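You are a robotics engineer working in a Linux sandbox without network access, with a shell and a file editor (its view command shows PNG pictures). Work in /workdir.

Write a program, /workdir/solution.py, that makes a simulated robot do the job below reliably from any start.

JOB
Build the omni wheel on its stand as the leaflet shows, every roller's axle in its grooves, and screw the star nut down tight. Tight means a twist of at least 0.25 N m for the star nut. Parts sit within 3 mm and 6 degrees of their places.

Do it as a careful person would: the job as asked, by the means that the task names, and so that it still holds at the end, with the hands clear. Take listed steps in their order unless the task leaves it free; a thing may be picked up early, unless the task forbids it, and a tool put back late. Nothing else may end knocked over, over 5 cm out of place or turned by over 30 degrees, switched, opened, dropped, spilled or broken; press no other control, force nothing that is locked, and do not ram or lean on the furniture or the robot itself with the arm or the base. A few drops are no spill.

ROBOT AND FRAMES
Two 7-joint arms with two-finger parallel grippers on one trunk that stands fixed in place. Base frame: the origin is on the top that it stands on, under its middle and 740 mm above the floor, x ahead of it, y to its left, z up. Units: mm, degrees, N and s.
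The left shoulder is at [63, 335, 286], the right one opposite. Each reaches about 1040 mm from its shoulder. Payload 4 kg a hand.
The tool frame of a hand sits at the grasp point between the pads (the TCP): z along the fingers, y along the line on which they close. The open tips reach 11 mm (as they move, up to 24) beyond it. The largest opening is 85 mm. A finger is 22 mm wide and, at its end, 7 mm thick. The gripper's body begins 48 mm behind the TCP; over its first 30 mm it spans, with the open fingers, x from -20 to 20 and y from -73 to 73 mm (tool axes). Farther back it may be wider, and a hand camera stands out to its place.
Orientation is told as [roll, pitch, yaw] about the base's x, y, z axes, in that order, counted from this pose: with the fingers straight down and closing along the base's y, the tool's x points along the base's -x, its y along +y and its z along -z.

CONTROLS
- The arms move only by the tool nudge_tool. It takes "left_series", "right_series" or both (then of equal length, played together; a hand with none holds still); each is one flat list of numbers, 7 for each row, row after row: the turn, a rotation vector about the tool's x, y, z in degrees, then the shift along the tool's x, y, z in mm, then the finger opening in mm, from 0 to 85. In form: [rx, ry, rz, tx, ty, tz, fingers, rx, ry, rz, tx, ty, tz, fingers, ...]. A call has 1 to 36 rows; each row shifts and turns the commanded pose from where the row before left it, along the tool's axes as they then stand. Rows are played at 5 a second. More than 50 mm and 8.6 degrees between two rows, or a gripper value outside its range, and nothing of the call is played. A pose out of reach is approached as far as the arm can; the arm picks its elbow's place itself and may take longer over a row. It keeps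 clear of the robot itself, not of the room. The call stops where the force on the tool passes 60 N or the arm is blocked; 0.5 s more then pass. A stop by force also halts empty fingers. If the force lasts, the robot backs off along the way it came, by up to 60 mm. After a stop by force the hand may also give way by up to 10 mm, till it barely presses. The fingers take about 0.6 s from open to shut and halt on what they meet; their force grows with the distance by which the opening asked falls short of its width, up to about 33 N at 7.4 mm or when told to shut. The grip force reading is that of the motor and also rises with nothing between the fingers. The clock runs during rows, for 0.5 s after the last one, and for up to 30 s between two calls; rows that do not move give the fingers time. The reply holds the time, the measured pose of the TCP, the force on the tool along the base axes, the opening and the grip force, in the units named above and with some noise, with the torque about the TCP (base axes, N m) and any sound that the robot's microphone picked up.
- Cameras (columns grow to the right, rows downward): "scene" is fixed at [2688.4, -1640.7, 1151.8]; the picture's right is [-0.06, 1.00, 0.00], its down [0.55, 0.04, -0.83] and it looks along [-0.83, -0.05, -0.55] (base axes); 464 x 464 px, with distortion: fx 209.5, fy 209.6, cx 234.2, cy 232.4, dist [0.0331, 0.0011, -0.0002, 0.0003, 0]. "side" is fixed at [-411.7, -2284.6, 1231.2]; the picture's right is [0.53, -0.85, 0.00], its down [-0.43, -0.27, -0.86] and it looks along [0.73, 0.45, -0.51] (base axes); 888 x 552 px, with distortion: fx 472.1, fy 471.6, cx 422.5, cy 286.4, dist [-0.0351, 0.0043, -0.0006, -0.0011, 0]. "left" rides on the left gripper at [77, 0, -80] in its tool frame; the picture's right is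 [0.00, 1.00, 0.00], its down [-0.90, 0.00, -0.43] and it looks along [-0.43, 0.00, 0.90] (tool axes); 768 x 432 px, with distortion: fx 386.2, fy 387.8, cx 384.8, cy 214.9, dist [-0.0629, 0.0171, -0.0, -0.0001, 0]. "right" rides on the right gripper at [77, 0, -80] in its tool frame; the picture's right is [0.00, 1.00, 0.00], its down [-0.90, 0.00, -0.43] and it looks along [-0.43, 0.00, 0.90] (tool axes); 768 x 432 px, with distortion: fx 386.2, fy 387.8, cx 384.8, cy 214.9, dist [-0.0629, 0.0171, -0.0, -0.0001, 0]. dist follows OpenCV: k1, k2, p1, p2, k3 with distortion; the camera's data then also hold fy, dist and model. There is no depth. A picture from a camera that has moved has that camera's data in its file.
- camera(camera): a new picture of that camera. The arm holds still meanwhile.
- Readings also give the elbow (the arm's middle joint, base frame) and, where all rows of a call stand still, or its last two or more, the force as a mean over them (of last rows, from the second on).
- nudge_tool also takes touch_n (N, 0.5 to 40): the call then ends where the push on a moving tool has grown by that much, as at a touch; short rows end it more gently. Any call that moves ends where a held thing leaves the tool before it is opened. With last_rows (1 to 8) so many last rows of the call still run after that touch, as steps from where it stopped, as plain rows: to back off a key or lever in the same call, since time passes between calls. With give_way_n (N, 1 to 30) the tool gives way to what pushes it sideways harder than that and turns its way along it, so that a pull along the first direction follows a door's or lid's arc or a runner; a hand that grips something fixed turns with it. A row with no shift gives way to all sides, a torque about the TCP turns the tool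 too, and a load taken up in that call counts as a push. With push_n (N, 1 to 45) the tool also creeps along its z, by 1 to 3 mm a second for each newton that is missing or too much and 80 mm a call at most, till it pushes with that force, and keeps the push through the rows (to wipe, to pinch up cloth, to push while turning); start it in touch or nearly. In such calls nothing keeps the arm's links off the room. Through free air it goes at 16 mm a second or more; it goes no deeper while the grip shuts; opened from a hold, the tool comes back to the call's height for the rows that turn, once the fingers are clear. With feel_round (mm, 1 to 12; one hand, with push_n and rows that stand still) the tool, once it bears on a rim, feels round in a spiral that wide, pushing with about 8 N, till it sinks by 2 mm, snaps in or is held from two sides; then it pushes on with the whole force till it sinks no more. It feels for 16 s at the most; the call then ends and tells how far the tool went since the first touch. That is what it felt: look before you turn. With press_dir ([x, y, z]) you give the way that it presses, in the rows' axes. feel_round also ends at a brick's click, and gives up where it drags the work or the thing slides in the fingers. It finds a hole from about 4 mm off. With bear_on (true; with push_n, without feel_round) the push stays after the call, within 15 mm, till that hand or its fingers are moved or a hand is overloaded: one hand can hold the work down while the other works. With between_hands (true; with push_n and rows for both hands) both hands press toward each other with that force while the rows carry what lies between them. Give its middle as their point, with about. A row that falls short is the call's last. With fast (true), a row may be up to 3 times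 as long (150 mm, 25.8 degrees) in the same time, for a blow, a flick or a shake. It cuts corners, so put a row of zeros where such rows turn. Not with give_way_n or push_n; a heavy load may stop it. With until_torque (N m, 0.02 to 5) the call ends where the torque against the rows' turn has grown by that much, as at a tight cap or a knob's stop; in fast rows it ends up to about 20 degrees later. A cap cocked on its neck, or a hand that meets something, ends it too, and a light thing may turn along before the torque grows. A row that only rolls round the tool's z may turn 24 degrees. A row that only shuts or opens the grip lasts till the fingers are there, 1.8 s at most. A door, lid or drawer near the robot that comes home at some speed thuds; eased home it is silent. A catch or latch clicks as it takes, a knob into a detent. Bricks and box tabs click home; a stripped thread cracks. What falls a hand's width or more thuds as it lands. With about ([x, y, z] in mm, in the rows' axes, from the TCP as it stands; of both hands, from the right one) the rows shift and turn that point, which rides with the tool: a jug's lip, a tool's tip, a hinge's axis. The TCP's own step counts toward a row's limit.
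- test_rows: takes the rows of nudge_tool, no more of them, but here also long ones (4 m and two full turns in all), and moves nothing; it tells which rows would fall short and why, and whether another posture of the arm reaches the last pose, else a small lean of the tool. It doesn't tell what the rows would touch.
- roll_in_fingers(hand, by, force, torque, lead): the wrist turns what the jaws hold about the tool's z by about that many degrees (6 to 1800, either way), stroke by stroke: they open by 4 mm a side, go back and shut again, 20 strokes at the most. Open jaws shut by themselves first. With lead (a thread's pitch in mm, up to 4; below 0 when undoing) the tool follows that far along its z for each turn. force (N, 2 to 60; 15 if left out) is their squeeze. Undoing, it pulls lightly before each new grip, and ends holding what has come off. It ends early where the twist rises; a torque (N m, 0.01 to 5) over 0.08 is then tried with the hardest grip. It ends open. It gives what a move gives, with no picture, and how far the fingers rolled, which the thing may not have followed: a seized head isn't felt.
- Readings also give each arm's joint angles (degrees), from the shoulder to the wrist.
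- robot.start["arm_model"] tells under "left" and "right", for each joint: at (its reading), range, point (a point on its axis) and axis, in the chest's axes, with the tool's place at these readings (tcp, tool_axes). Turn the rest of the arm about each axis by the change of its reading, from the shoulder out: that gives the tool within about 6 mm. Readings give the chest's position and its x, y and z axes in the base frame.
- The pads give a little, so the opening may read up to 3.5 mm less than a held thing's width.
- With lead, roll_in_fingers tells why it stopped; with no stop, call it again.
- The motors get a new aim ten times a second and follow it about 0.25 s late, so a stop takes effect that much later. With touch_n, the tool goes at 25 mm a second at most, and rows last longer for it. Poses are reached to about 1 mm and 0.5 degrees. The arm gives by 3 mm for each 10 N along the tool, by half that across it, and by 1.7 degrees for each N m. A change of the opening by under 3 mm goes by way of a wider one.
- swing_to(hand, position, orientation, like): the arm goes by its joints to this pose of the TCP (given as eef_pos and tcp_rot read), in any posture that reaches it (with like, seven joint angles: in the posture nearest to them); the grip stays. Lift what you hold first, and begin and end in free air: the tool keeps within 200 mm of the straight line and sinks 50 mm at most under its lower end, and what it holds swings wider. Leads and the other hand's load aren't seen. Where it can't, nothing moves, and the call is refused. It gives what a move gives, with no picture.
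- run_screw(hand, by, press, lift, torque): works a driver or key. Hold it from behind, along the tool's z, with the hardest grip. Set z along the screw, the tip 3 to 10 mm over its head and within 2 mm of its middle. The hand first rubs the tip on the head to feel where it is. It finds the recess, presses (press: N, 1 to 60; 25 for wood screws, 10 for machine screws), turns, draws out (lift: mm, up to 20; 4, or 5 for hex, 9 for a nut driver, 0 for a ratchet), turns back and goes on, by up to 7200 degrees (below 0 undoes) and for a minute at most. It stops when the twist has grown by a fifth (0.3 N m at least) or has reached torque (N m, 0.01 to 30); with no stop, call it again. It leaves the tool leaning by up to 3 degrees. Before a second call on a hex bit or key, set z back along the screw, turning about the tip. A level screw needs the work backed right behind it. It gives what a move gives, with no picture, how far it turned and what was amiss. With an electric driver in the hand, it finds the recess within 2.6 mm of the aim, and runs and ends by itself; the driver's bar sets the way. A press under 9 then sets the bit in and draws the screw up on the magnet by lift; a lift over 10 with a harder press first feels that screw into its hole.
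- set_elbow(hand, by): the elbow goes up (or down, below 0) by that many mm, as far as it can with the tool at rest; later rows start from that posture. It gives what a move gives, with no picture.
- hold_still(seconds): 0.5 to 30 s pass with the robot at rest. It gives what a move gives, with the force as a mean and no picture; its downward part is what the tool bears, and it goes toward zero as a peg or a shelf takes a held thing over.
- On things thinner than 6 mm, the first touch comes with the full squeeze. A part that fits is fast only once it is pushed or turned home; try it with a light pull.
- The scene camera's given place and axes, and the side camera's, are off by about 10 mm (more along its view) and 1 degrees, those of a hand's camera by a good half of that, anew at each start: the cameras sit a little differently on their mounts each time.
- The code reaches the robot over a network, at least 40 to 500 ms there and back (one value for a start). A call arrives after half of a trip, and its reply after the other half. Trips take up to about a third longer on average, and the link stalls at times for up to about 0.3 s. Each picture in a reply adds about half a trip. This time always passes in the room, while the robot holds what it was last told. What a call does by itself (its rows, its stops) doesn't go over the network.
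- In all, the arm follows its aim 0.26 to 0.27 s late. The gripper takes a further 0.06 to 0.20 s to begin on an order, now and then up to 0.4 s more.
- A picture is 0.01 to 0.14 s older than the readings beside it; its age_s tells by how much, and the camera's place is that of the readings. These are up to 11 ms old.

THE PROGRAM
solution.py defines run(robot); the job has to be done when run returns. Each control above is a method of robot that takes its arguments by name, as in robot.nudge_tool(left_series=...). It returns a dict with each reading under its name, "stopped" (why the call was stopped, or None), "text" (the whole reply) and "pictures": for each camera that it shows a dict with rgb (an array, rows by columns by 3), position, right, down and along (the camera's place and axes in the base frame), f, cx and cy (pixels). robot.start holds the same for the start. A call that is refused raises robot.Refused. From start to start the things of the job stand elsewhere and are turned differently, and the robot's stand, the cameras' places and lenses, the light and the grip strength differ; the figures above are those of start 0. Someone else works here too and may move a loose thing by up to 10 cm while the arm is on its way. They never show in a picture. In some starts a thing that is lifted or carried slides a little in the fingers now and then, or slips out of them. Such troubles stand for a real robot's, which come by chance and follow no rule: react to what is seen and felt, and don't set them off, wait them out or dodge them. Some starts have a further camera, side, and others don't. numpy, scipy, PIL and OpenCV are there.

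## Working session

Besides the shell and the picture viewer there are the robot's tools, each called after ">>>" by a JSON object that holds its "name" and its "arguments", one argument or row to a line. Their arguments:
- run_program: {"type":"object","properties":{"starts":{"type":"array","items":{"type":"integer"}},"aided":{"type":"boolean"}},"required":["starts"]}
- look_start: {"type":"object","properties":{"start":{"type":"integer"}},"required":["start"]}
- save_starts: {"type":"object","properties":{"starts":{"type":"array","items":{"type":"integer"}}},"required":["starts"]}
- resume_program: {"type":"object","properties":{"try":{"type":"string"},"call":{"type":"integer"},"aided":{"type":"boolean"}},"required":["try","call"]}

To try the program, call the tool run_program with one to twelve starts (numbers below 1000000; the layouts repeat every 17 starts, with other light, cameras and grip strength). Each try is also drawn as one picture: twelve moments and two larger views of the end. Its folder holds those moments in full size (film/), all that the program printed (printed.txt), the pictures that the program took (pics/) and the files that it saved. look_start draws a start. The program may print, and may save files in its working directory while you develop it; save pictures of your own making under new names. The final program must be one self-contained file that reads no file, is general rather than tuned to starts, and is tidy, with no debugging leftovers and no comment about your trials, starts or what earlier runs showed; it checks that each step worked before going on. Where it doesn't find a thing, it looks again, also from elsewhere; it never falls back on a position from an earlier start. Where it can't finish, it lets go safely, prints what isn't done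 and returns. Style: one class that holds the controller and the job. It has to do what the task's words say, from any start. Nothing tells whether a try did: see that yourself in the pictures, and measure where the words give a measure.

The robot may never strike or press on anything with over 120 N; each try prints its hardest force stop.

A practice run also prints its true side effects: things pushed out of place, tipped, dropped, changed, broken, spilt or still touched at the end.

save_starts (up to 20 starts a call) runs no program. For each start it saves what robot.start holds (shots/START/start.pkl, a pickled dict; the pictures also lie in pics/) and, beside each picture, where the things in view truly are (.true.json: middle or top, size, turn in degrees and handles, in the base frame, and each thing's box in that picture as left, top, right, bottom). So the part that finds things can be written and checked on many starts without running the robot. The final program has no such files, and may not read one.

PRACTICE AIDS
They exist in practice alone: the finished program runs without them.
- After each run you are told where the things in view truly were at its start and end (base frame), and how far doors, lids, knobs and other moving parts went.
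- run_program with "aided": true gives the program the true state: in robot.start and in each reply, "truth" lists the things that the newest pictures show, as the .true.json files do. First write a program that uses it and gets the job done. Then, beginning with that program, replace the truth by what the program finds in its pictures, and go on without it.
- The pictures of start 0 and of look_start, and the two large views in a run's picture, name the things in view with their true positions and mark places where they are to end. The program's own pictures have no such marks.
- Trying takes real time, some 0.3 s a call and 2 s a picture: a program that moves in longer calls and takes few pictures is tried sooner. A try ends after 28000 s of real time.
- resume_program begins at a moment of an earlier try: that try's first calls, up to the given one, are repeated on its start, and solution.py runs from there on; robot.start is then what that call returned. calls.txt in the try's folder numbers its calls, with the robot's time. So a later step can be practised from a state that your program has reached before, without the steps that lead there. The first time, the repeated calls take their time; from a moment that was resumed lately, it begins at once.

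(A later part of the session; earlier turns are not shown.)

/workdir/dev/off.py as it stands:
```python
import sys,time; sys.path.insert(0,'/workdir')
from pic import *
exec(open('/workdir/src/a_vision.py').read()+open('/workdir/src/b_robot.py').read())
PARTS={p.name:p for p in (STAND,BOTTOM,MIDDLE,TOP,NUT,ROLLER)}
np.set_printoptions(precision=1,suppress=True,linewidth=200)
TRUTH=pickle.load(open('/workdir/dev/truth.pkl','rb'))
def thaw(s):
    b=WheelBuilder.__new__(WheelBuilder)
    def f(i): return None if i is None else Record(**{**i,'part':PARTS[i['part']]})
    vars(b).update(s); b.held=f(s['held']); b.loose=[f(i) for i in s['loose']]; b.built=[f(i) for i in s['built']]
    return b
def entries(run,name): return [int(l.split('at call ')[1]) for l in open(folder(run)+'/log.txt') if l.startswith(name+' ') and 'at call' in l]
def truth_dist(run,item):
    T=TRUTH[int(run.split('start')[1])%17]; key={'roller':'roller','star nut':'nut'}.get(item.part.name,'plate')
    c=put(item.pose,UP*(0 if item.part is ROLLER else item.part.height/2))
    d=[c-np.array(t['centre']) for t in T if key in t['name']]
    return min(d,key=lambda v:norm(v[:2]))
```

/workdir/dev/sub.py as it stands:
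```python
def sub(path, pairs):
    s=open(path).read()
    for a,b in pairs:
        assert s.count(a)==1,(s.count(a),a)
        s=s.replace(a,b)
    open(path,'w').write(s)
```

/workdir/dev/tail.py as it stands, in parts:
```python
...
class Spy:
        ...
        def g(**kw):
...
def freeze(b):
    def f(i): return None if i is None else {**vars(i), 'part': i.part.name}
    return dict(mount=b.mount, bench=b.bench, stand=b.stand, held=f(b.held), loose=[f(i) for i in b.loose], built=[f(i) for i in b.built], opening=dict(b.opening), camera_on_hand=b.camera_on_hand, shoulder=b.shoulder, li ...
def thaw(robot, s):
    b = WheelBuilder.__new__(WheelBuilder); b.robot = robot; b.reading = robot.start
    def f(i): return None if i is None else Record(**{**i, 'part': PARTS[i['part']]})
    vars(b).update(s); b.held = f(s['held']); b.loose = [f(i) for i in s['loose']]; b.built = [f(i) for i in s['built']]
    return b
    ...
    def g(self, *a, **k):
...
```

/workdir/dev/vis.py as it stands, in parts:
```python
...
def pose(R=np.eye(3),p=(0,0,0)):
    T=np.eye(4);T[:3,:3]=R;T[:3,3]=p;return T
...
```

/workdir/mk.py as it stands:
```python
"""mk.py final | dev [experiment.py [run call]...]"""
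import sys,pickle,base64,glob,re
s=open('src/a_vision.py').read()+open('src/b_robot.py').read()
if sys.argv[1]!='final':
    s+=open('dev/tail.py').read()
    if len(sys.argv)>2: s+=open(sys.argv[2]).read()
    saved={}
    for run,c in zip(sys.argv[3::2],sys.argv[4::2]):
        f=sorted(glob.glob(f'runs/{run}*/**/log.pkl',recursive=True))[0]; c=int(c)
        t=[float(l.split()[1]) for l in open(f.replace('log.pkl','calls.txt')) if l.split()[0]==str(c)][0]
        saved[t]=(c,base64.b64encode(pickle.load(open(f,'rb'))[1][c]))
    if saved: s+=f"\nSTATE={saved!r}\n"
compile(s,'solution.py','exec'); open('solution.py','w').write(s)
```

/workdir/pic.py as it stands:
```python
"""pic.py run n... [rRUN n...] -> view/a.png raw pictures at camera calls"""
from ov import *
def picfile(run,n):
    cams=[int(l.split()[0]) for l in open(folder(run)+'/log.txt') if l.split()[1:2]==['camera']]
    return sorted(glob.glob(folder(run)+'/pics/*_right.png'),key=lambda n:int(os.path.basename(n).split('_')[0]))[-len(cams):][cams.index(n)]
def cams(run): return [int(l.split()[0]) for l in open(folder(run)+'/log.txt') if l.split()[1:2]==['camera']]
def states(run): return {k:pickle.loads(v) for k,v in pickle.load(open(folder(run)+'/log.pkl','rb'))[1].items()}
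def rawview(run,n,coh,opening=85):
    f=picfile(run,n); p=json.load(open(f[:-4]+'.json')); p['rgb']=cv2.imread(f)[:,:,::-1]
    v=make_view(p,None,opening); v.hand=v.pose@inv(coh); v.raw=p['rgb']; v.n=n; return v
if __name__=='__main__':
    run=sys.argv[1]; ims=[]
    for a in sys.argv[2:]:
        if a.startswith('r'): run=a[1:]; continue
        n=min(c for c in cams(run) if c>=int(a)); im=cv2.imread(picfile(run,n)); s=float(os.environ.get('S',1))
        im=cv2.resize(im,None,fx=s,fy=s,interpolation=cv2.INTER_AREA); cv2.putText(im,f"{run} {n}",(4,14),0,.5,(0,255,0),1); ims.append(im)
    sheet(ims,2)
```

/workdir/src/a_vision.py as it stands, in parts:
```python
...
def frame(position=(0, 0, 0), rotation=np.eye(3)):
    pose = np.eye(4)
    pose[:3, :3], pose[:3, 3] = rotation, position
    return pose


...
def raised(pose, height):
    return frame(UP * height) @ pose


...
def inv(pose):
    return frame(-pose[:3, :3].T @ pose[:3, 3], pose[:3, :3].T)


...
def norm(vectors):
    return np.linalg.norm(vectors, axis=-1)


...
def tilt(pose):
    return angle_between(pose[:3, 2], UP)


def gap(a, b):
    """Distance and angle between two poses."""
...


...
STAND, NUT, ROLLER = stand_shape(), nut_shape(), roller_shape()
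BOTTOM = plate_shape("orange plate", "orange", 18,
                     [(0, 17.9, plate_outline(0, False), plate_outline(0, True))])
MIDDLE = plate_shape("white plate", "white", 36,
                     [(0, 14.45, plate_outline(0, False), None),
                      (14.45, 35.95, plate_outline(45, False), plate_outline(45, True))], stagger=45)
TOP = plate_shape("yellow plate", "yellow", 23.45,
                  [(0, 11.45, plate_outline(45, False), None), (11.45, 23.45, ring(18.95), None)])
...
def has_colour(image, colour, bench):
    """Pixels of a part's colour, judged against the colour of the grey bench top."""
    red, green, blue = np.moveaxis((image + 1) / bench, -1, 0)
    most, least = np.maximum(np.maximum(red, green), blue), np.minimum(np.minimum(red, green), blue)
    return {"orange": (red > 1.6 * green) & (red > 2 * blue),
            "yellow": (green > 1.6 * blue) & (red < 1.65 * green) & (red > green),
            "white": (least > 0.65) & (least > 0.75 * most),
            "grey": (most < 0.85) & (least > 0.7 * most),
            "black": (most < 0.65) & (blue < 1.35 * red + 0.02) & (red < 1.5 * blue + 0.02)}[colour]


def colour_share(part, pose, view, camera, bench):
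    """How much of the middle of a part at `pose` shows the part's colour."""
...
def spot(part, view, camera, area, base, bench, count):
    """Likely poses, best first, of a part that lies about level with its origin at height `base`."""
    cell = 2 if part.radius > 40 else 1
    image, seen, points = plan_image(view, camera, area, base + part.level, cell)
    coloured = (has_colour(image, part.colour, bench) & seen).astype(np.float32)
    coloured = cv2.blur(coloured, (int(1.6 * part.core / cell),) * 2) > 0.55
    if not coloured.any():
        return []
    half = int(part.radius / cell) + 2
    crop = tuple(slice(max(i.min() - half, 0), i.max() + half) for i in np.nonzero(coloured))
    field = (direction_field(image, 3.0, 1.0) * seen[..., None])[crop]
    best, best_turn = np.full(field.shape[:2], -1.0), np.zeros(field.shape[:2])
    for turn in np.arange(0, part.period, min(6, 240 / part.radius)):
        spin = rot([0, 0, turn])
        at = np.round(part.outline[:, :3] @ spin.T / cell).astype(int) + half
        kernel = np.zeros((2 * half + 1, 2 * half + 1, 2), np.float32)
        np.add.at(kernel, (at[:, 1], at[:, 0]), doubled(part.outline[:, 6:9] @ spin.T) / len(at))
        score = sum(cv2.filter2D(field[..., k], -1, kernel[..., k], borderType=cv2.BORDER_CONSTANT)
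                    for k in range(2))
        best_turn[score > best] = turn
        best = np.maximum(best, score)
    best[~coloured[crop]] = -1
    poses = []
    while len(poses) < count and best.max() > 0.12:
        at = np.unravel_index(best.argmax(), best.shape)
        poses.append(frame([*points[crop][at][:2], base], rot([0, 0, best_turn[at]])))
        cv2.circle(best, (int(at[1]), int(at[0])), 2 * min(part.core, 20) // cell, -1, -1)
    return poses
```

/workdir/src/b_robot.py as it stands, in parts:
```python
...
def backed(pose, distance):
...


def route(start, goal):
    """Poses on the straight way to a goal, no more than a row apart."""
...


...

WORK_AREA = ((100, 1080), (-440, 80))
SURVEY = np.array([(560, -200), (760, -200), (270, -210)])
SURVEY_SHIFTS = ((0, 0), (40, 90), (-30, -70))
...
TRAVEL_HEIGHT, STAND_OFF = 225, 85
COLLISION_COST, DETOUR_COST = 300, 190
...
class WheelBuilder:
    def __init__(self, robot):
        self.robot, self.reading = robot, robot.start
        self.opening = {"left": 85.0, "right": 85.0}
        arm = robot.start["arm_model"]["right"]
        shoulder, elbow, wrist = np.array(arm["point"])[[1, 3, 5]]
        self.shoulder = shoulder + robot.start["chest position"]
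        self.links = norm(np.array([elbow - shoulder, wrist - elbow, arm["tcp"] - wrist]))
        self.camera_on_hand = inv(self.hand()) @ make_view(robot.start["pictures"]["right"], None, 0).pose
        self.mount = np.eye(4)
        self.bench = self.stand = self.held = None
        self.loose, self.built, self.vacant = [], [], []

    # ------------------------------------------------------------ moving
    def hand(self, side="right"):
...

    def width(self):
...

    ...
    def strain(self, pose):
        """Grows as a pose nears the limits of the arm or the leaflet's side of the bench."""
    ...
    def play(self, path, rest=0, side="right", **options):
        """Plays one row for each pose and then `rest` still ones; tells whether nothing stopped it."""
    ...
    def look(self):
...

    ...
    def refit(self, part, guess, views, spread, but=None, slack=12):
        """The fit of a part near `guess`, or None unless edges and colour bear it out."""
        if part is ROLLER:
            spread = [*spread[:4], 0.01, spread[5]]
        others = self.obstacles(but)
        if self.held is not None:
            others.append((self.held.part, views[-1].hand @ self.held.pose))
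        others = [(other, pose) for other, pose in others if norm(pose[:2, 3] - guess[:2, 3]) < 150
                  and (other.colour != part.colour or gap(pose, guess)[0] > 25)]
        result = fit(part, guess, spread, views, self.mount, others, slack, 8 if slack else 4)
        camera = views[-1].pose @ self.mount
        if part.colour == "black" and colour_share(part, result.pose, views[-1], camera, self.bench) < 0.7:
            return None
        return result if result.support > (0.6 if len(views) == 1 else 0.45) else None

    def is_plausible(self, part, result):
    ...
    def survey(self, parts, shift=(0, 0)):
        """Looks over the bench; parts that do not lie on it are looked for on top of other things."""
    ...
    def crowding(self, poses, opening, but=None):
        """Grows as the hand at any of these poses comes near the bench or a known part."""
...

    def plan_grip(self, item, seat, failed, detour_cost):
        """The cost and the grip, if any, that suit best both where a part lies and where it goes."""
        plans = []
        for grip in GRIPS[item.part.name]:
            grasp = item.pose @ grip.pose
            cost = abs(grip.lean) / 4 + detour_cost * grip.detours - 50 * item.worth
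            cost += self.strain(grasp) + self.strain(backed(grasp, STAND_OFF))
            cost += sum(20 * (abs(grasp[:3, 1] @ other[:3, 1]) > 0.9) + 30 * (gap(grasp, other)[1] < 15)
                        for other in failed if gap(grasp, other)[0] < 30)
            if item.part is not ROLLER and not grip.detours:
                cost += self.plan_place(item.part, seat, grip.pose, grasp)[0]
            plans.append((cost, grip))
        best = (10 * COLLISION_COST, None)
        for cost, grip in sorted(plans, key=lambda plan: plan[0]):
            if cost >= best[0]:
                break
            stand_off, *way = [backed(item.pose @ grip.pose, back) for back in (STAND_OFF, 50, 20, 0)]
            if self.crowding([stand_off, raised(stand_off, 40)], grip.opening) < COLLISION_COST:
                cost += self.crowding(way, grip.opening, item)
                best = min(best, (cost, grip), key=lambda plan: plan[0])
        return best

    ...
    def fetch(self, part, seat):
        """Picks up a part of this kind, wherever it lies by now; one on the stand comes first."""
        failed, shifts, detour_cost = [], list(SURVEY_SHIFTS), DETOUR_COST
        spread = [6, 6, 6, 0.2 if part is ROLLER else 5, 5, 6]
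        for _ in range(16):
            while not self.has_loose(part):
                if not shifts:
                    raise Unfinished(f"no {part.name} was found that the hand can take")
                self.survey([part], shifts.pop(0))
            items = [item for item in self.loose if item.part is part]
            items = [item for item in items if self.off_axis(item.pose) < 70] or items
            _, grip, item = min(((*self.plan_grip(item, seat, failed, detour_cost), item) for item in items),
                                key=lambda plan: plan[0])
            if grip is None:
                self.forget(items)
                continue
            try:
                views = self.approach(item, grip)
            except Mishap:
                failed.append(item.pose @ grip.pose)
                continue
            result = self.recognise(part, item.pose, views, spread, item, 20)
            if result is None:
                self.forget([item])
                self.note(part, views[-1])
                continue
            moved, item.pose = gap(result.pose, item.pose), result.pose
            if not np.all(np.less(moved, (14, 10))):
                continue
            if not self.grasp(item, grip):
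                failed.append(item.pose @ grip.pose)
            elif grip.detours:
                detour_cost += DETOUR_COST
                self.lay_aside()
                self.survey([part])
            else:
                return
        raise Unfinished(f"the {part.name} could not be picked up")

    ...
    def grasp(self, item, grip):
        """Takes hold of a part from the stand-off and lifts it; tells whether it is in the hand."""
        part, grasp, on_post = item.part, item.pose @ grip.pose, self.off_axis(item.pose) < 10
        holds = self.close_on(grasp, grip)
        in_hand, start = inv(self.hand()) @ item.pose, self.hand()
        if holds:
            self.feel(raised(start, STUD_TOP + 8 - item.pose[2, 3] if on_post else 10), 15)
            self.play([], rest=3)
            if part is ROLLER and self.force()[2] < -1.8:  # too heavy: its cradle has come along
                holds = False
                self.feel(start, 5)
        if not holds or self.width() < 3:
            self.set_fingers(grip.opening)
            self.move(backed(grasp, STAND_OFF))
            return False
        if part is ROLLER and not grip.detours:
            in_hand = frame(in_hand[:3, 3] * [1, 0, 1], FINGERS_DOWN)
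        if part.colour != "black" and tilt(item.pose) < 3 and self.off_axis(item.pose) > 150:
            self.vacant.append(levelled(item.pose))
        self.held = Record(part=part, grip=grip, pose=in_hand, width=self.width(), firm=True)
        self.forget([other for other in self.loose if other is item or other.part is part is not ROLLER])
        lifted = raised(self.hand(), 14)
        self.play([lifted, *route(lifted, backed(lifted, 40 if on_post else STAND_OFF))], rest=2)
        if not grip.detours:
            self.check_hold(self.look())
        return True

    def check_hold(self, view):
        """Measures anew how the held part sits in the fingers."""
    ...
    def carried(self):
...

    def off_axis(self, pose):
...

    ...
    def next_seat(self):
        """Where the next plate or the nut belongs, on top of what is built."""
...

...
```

```bash
cd /workdir && cat > dev/ed31.py <<'EOF'
import sys; sys.path.insert(0,'dev')
from sub import sub
sub('src/a_vision.py', [
('''    return {"orange": (red > 1.6 * green) & (red > 2 * blue),
            "yellow": (green > 1.6 * blue) & (red < 1.65 * green) & (red > green),
            "white": (least > 0.65) & (least > 0.75 * most),
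            "grey": (most < 0.85) & (least > 0.7 * most),
            "black": (most < 0.65) & (blue < 1.35 * red + 0.02) & (red < 1.5 * blue + 0.02)}[colour]
''','''    warm, reddish = (red > 1.7 * blue) & (red > green), green < 0.6 * red + 0.4 * blue
    neutral = (blue < 1.35 * red + 0.02) & (red < 1.5 * blue + 0.02)
    return {"orange": warm & reddish,
            "yellow": warm & ~reddish,
            "white": (least > 0.65) & (least > 0.75 * most),
            "grey": (most < 0.85) & (least > 0.7 * most),
            "black": neutral & (most < 0.65),
            "neutral": neutral}[colour]
'''),
('''    coloured = (has_colour(image, part.colour, bench) & seen).astype(np.float32)
''','''    colour = "neutral" if part is NUT else part.colour  # glare can make the nut as light as the bench
    coloured = (has_colour(image, colour, bench) & seen).astype(np.float32)
'''),
])
sub('src/b_robot.py', [
('''        """The fit of a part near `guess`, or None unless edges and colour bear it out."""
''','''        """The fit of a part near `guess`, or None unless edges and colour bear it out.

        A nut that looks light, as it does in glare, needs all the more edges.
        """
'''),
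('''        camera = views[-1].pose @ self.mount
        if part.colour == "black" and colour_share(part, result.pose, views[-1], camera, self.bench) < 0.7:
            return None
        return result if result.support > (0.6 if len(views) == 1 else 0.45) else None
''','''        camera, needed = views[-1].pose @ self.mount, 0.6 if len(views) == 1 else 0.45
        if part.colour == "black" and colour_share(part, result.pose, views[-1], camera, self.bench) < 0.7:
            needed = 0.78 if part is NUT else np.inf
        return result if result.support > needed else None
'''),
('''        self.loose, self.built, self.vacant = [], [], []
''','''        self.loose, self.built, self.vacant, self.failed = [], [], [], []
'''),
('def plan_grip(self, item, seat, failed, detour_cost):','def plan_grip(self, item, seat, detour_cost):'),
('''            cost += sum(20 * (abs(grasp[:3, 1] @ other[:3, 1]) > 0.9) + 30 * (gap(grasp, other)[1] < 15)
                        for other in failed if gap(grasp, other)[0] < 30)
''','''            cost += sum(70 * (abs(grasp[:3, 1] @ other[:3, 1]) > 0.9) + 30 * (gap(grasp, other)[1] < 15)
                        for other in self.failed if gap(grasp, other)[0] < 30)
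'''),
('failed, shifts, detour_cost = [], list(SURVEY_SHIFTS), DETOUR_COST','shifts, detour_cost = list(SURVEY_SHIFTS), DETOUR_COST'),
('self.plan_grip(item, seat, failed, detour_cost)','self.plan_grip(item, seat, detour_cost)'),
('''            except Mishap:
                failed.append''','''            except Mishap:
                self.failed.append'''),
('''            if not self.grasp(item, grip):
                failed.append''','''            if not self.grasp(item, grip):
                self.failed.append'''),
('''        lifted = raised(self.hand(), 14)
        self.play([lifted, *route(lifted, backed(lifted, 40 if on_post else STAND_OFF))], rest=2)
        if not grip.detours:
            self.check_hold(self.look())
        return True
''','''        self.lift(40 if on_post else STAND_OFF)
        if not grip.detours:
            self.check_hold(self.look())
        return True

    def lift(self, distance):
        """Draws the held part away; where the stand leaves room, from the bench's edges inwards."""
        lifted = raised(self.hand(), 14)
        clear = backed(lifted, distance)
        if self.off_axis(self.carried()) > 180:
            _, y, z = lifted[:3, 3]
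            clear[1:3, 3] = np.clip(BENCH_MIDDLE, y - 40, y + 40), z + 70
        self.play([lifted, *route(lifted, clear)], rest=2)
'''),
('''WORK_AREA = ((100, 1080), (-440, 80))
''','''WORK_AREA, BENCH_MIDDLE = ((100, 1080), (-440, 80)), -200
'''),
])
EOF
python3 dev/ed31.py && sed -i "s/vacant=list(b.vacant))/vacant=list(b.vacant), failed=list(b.failed))/" dev/tail.py && sed -i "s/    vars(b).update(s); b.held=f/    b.failed=[]; vars(b).update(s); b.held=f/" dev/off.py && sed -i "s/    vars(b).update(s); b.held = f/    b.failed = []; vars(b).update(s); b.held = f/" dev/tail.py && cat > dev/o22.py <<'EOF'
# re-run the first survey offline on all runs
from off import *
import glob
from multiprocessing import Pool
cv2.setNumThreads(1)
runs=[f.split('/')[-2] for f in sorted(glob.glob('/workdir/runs/*/log.pkl')) if int(f.split('/')[-2][:3]) in map(int,sys.argv[1:])]
def job(run):
    S=states(run); c0=entries(run,'survey')[0]; c1=entries(run,'fetch')[0]; b=thaw({**S[c1],'loose':[]})
    V=[rawview(run,n,b.camera_on_hand) for n in cams(run) if c0<n<=c1][:3]; it=iter(V); b.look_down_at=lambda *a:next(it)
    t=time.process_time(); b.survey([BOTTOM,MIDDLE,TOP,NUT,ROLLER]); t=time.process_time()-t
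    cnt=[sum(i.part is p for i in b.loose) for p in (BOTTOM,MIDDLE,TOP,NUT,ROLLER)]
    bad=[(i.part.name,i.pose[:3,3].round(),round(tilt(i.pose)),round(float(i.worth),2)) for i in b.loose if norm(truth_dist(run,i)[:2])>8 or tilt(i.pose)>40]
    return f"{run} {cnt} {t:.0f}s {bad}" if bad or cnt!=[1,1,1,1,8] else f"{run} ok {t:.0f}s"
with Pool(2) as p: print('; '.join(p.map(job,runs)))
EOF
cd dev && time python3 o22.py 19 23 24 29
```

```text
Still running in the background as job /tmp/bash_jobs.1000/e325945c4c19 (pid 8719).
```

```bash
cd /workdir; J=/tmp/bash_jobs.1000/e325945c4c19; cat $J/rc $J/stdout $J/stderr 2>&1; ps aux | grep o22 | head; uptime; grep -n "def lift" src/b_robot.py; grep -n neutral src/a_vision.py
```

```text
0
019_start1 [1, 1, 1, 1, 1] 32s [('roller', array([ 477., -266.,   44.]), 0, 0.76)]; 019_start10 [1, 1, 1, 1, 2] 27s [('roller', array([ 593., -242.,   25.]), 0, 0.63)]; 019_start11 [1, 1, 1, 1, 1] 28s [('roller', array([ 697., -276.,   45.]), 0, 0.69)]; 019_start12 [1, 1, 1, 1, 2] 32s []; 019_start13 ok 30s; 019_start14 [1, 1, 1, 1, 3] 36s [('roller', array([ 301., -123.,   26.]), 0, 0.65)]; 019_start2 [1, 1, 1, 1, 1] 26s [('roller', array([ 312., -112.,   26.]), 0, 0.53)]; 019_start26 [1, 1, 1, 1, 2] 38s [('roller', array([ 745., -278.,   42.]), 0, 0.8), ('roller', array([ 682., -276.,   45.]), 0, 0.79)]; 019_start4 [1, 1, 1, 1, 1] 28s [('roller', array([ 299., -159.,   24.]), 0, 0.65)]; 019_start5 [1, 1, 1, 1, 3] 47s [('roller', array([ 639., -328.,   45.]), 0, 0.67), ('roller', array([ 690., -284.,   43.]), 0, 0.74), ('roller', array([808., -30.,  44.]), 0, 0.7)]; 019_start6 [1, 1, 1, 1, 0] 45s []; 019_start8 [1, 1, 1, 1, 3] 40s [('roller', array([ 335., -125.,   47.]), 0, 0.6), ('roller', array([ 603., -249.,   41.]), 0, 0.9), ('roller',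 array([ 658., -289.,   43.]), 0, 0.8)]; 023_start51 ok 32s; 023_start52 ok 33s; 023_start53 ok 45s; 023_start55 ok 37s; 023_start57 ok 33s; 023_start58 ok 42s; 023_start59 ok 29s; 023_start60 ok 33s; 023_start62 ok 34s; 023_start64 ok 34s; 023_start66 ok 39s; 023_start67 ok 31s; 024_start1 [1, 1, 1, 1, 1] 45s [('roller', array([ 476., -266.,   44.]), 0, 0.74)]; 024_start10 [1, 1, 1, 1, 3] 44s [('roller', array([ 593., -242.,   25.]), 0, 0.64), ('roller', array([ 567., -223.,   27.]), 0, 0.54)]; 024_start11 [1, 1, 1, 1, 1] 40s [('roller', array([ 306., -142.,   24.]), 0, 0.6)]; 024_start12 [1, 1, 1, 1, 2] 43s []; 024_start14 [1, 1, 1, 1, 3] 47s [('roller', array([ 317., -243.,   28.]), 0, 0.58), ('roller', array([ 302., -123.,   26.]), 0, 0.66)]; 024_start15 [1, 1, 1, 1, 1] 35s [('roller', array([ 328., -132.,   23.]), 0, 0.72)]; 024_start16 [1, 1, 1, 1, 1] 33s [('roller', array([ 354., -289.,   26.]), 0, 0.52)]; 024_start2 [1, 1, 1, 1, 1] 65s [('roller', array([ 633., -317.,   62.]), 0, 0.69)]; 024_start4 [1, 1, 1, 1, 2] 34s []; 024_start5 [1, 1, 1, 1, 1] 39s [('roller', array([ 318., -228.,   26.]), 0, 0.64)]; 024_start6 [1, 1, 1, 1, 1] 34s [('roller', array([ 308., -145.,   27.]), 0, 0.59)]; 024_start8 [1, 1, 1, 1, 1] 35s [('roller', array([756., -46.,  27.]), 0, 0.69)]; 029_start68 ok 34s; 029_start69 ok 37s; 029_start70 ok 42s; 029_start71 ok 42s; 029_start72 ok 36s; 029_start73 ok 33s; 029_start74 ok 32s; 029_start78 [1, 1, 1, 1, 9] 34s [('roller', array([ 594., -241.,   25.]), 0, 0.64)]; 029_start80 ok 35s; 029_start82 ok 38s; 029_start83 ok 38s; 029_start84 ok 32s

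real	15m17.093s
user	28m58.432s
sys	0m25.701s
agent     8757 16.6  0.0   4320  2632 ?        S    08:12   0:00 grep o22
 08:12:10 up 14:33,  0 users,  load average: 0.19, 1.21, 1.21
548:    def lift(self, distance):
434:    neutral = (blue < 1.35 * red + 0.02) & (red < 1.5 * blue + 0.02)
439:            "black": neutral & (most < 0.65),
440:            "neutral": neutral}[colour]
456:    colour = "neutral" if part is NUT else part.colour  # glare can make the nut as light as the bench
```

```bash
cd /workdir && cat > dev/ed32.py <<'EOF'
import sys; sys.path.insert(0,'dev')
from sub import sub
sub('src/b_robot.py', [
('''        """Draws the held part away; where the stand leaves room, from the bench's edges inwards."""
        lifted = raised(self.hand(), 14)
        clear = backed(lifted, distance)
        if self.off_axis(self.carried()) > 180:
            _, y, z = lifted[:3, 3]
            clear[1:3, 3] = np.clip(BENCH_MIDDLE, y - 40, y + 40), z + 70
''','''        """Draws the held part away; where there is room, it goes inwards from the bench's edges."""
        start = self.hand()
        lifted, clear = raised(start, 14), backed(raised(start, 14), distance)
        _, y, z = start[:3, 3]
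        inward = frame([clear[0, 3], np.clip(BENCH_MIDDLE, y - 60, y + 60), z + 85], start[:3, :3])
        room = min(self.off_axis(pose @ self.held.pose) for pose in (start, inward)) > 140
        if room and not self.crowding([inward], self.width()):
            lifted, clear = raised(start, 30), inward
'''),
])
EOF
python3 dev/ed32.py && cat > dev/o23.py <<'EOF'
from off import *
import glob
for f in sorted(glob.glob('/workdir/runs/029*/log.pkl'))+sorted(glob.glob('/workdir/runs/023_start{}/log.pkl'.format('[56][4-9]'))):
    run=f.split('/')[-2]; S=states(run); b=thaw(S[entries(run,'fetch')[0]]); row=[]; items=list(b.loose)
    for item in items:
        b.loose=items; cost,g=b.plan_grip(item,b.next_seat(),DETOUR_COST)
        if g is None: continue
        b.loose=[i for i in items if i is not item]; h=raised(item.pose@g.pose,10); out=[]
        b.hand=lambda:h; b.width=lambda:g.width; b.held=Record(part=item.part,pose=inv(g.pose)); b.play=lambda p,rest:out.extend(p); b.lift(STAND_OFF); b.held=None
        s=max(map(b.strain,out))-b.strain(h); inward=out[0][2,3]-h[2,3]>20
        if item.part is not ROLLER or s>10 or not inward: row.append(f"{item.part.name[:3]} y{h[1,3]:.0f}>{out[-1][1,3]:.0f}{'' if inward else ' ax'}{f' +{s:.0f}' if s>10 else ''}")
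    print(run,'; '.join(row))
EOF
cd dev && python3 o23.py && cd .. && python3 mk.py dev
```

```text
029_start68 ora y-277>-217; sta y-293>-282 ax; whi y-121>-181; yel y-224>-200
029_start69 ora y-306>-246; whi y-306>-246; sta y-29>-89; yel y-237>-200
029_start70 ora y-269>-235 ax; sta y-325>-265; whi y-135>-195; yel y-327>-267
029_start71 ora y-286>-226; whi y-116>-176; yel y-105>-165; sta y-252>-200
029_start72 ora y-318>-258; whi y-120>-180; yel y-125>-185; sta y-257>-200
029_start73 ora y-338>-278; whi y-125>-185; yel y-153>-200; sta y-26>-86; rol y-312>-252 +193; rol y-124>-184 +25
029_start74 sta y-249>-242 ax; ora y-331>-271; whi y-118>-178; yel y-65>-125
029_start78 whi y-90>-150; ora y-234>-200; yel y-117>-177; sta y-300>-240; rol y-241>-241 ax
029_start80 ora y-295>-235; whi y-88>-89 ax; yel y-177>-200; sta y-339>-279; rol y-318>-258 +73; rol y-131>-191 +63
029_start82 ora y-269>-209; whi y-113>-173; yel y-49>-109; sta y-193>-200
029_start83 sta y-261>-254 ax; whi y-122>-182; yel y-142>-200; ora y-306>-246
029_start84 ora y-339>-279; whi y-128>-188; yel y-145>-200; sta y-376>-316
023_start55 ora y-318>-258; whi y-120>-180; yel y-120>-180; sta y-276>-216
023_start57 ora y-330>-270; sta y-249>-243 ax; whi y-118>-178; yel y-65>-125
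023_start58 ora y-307>-247; whi y-88>-148; yel y-280>-220; sta y-293>-233
023_start59 ora y-290>-230; whi y-88>-148; yel y-91>-151; sta y-313>-253
023_start64 ora y-290>-230; whi y-122>-182; yel y-70>-130; sta y-282>-222
023_start66 ora y-306>-246; sta y-261>-256 ax; whi y-123>-183; yel y-141>-200
023_start67 ora y-339>-279; whi y-128>-188; yel y-145>-200; sta y-376>-316
```

```bash
cd /workdir && python3 - <<'EOF'
import sys; sys.path.insert(0,'dev')
from sub import sub
sub('src/b_robot.py', [("if room and not self.crowding([inward], self.width()):","if room and self.crowding([inward], self.width()) + self.strain(inward) < self.strain(clear) + 20:")])
EOF
cd dev && python3 o23.py | grep -E "rol|\+" ; cd .. && python3 mk.py dev
```

```text
029_start73 ora y-338>-278; whi y-125>-185; yel y-153>-200; sta y-26>-86; rol y-312>-376 ax; rol y-124>-110 ax
029_start78 whi y-90>-150; ora y-234>-200; yel y-117>-177; sta y-300>-240; rol y-241>-241 ax
029_start80 ora y-295>-235; whi y-88>-89 ax; yel y-177>-200; sta y-339>-279; rol y-318>-382 ax; rol y-131>-116 ax
```

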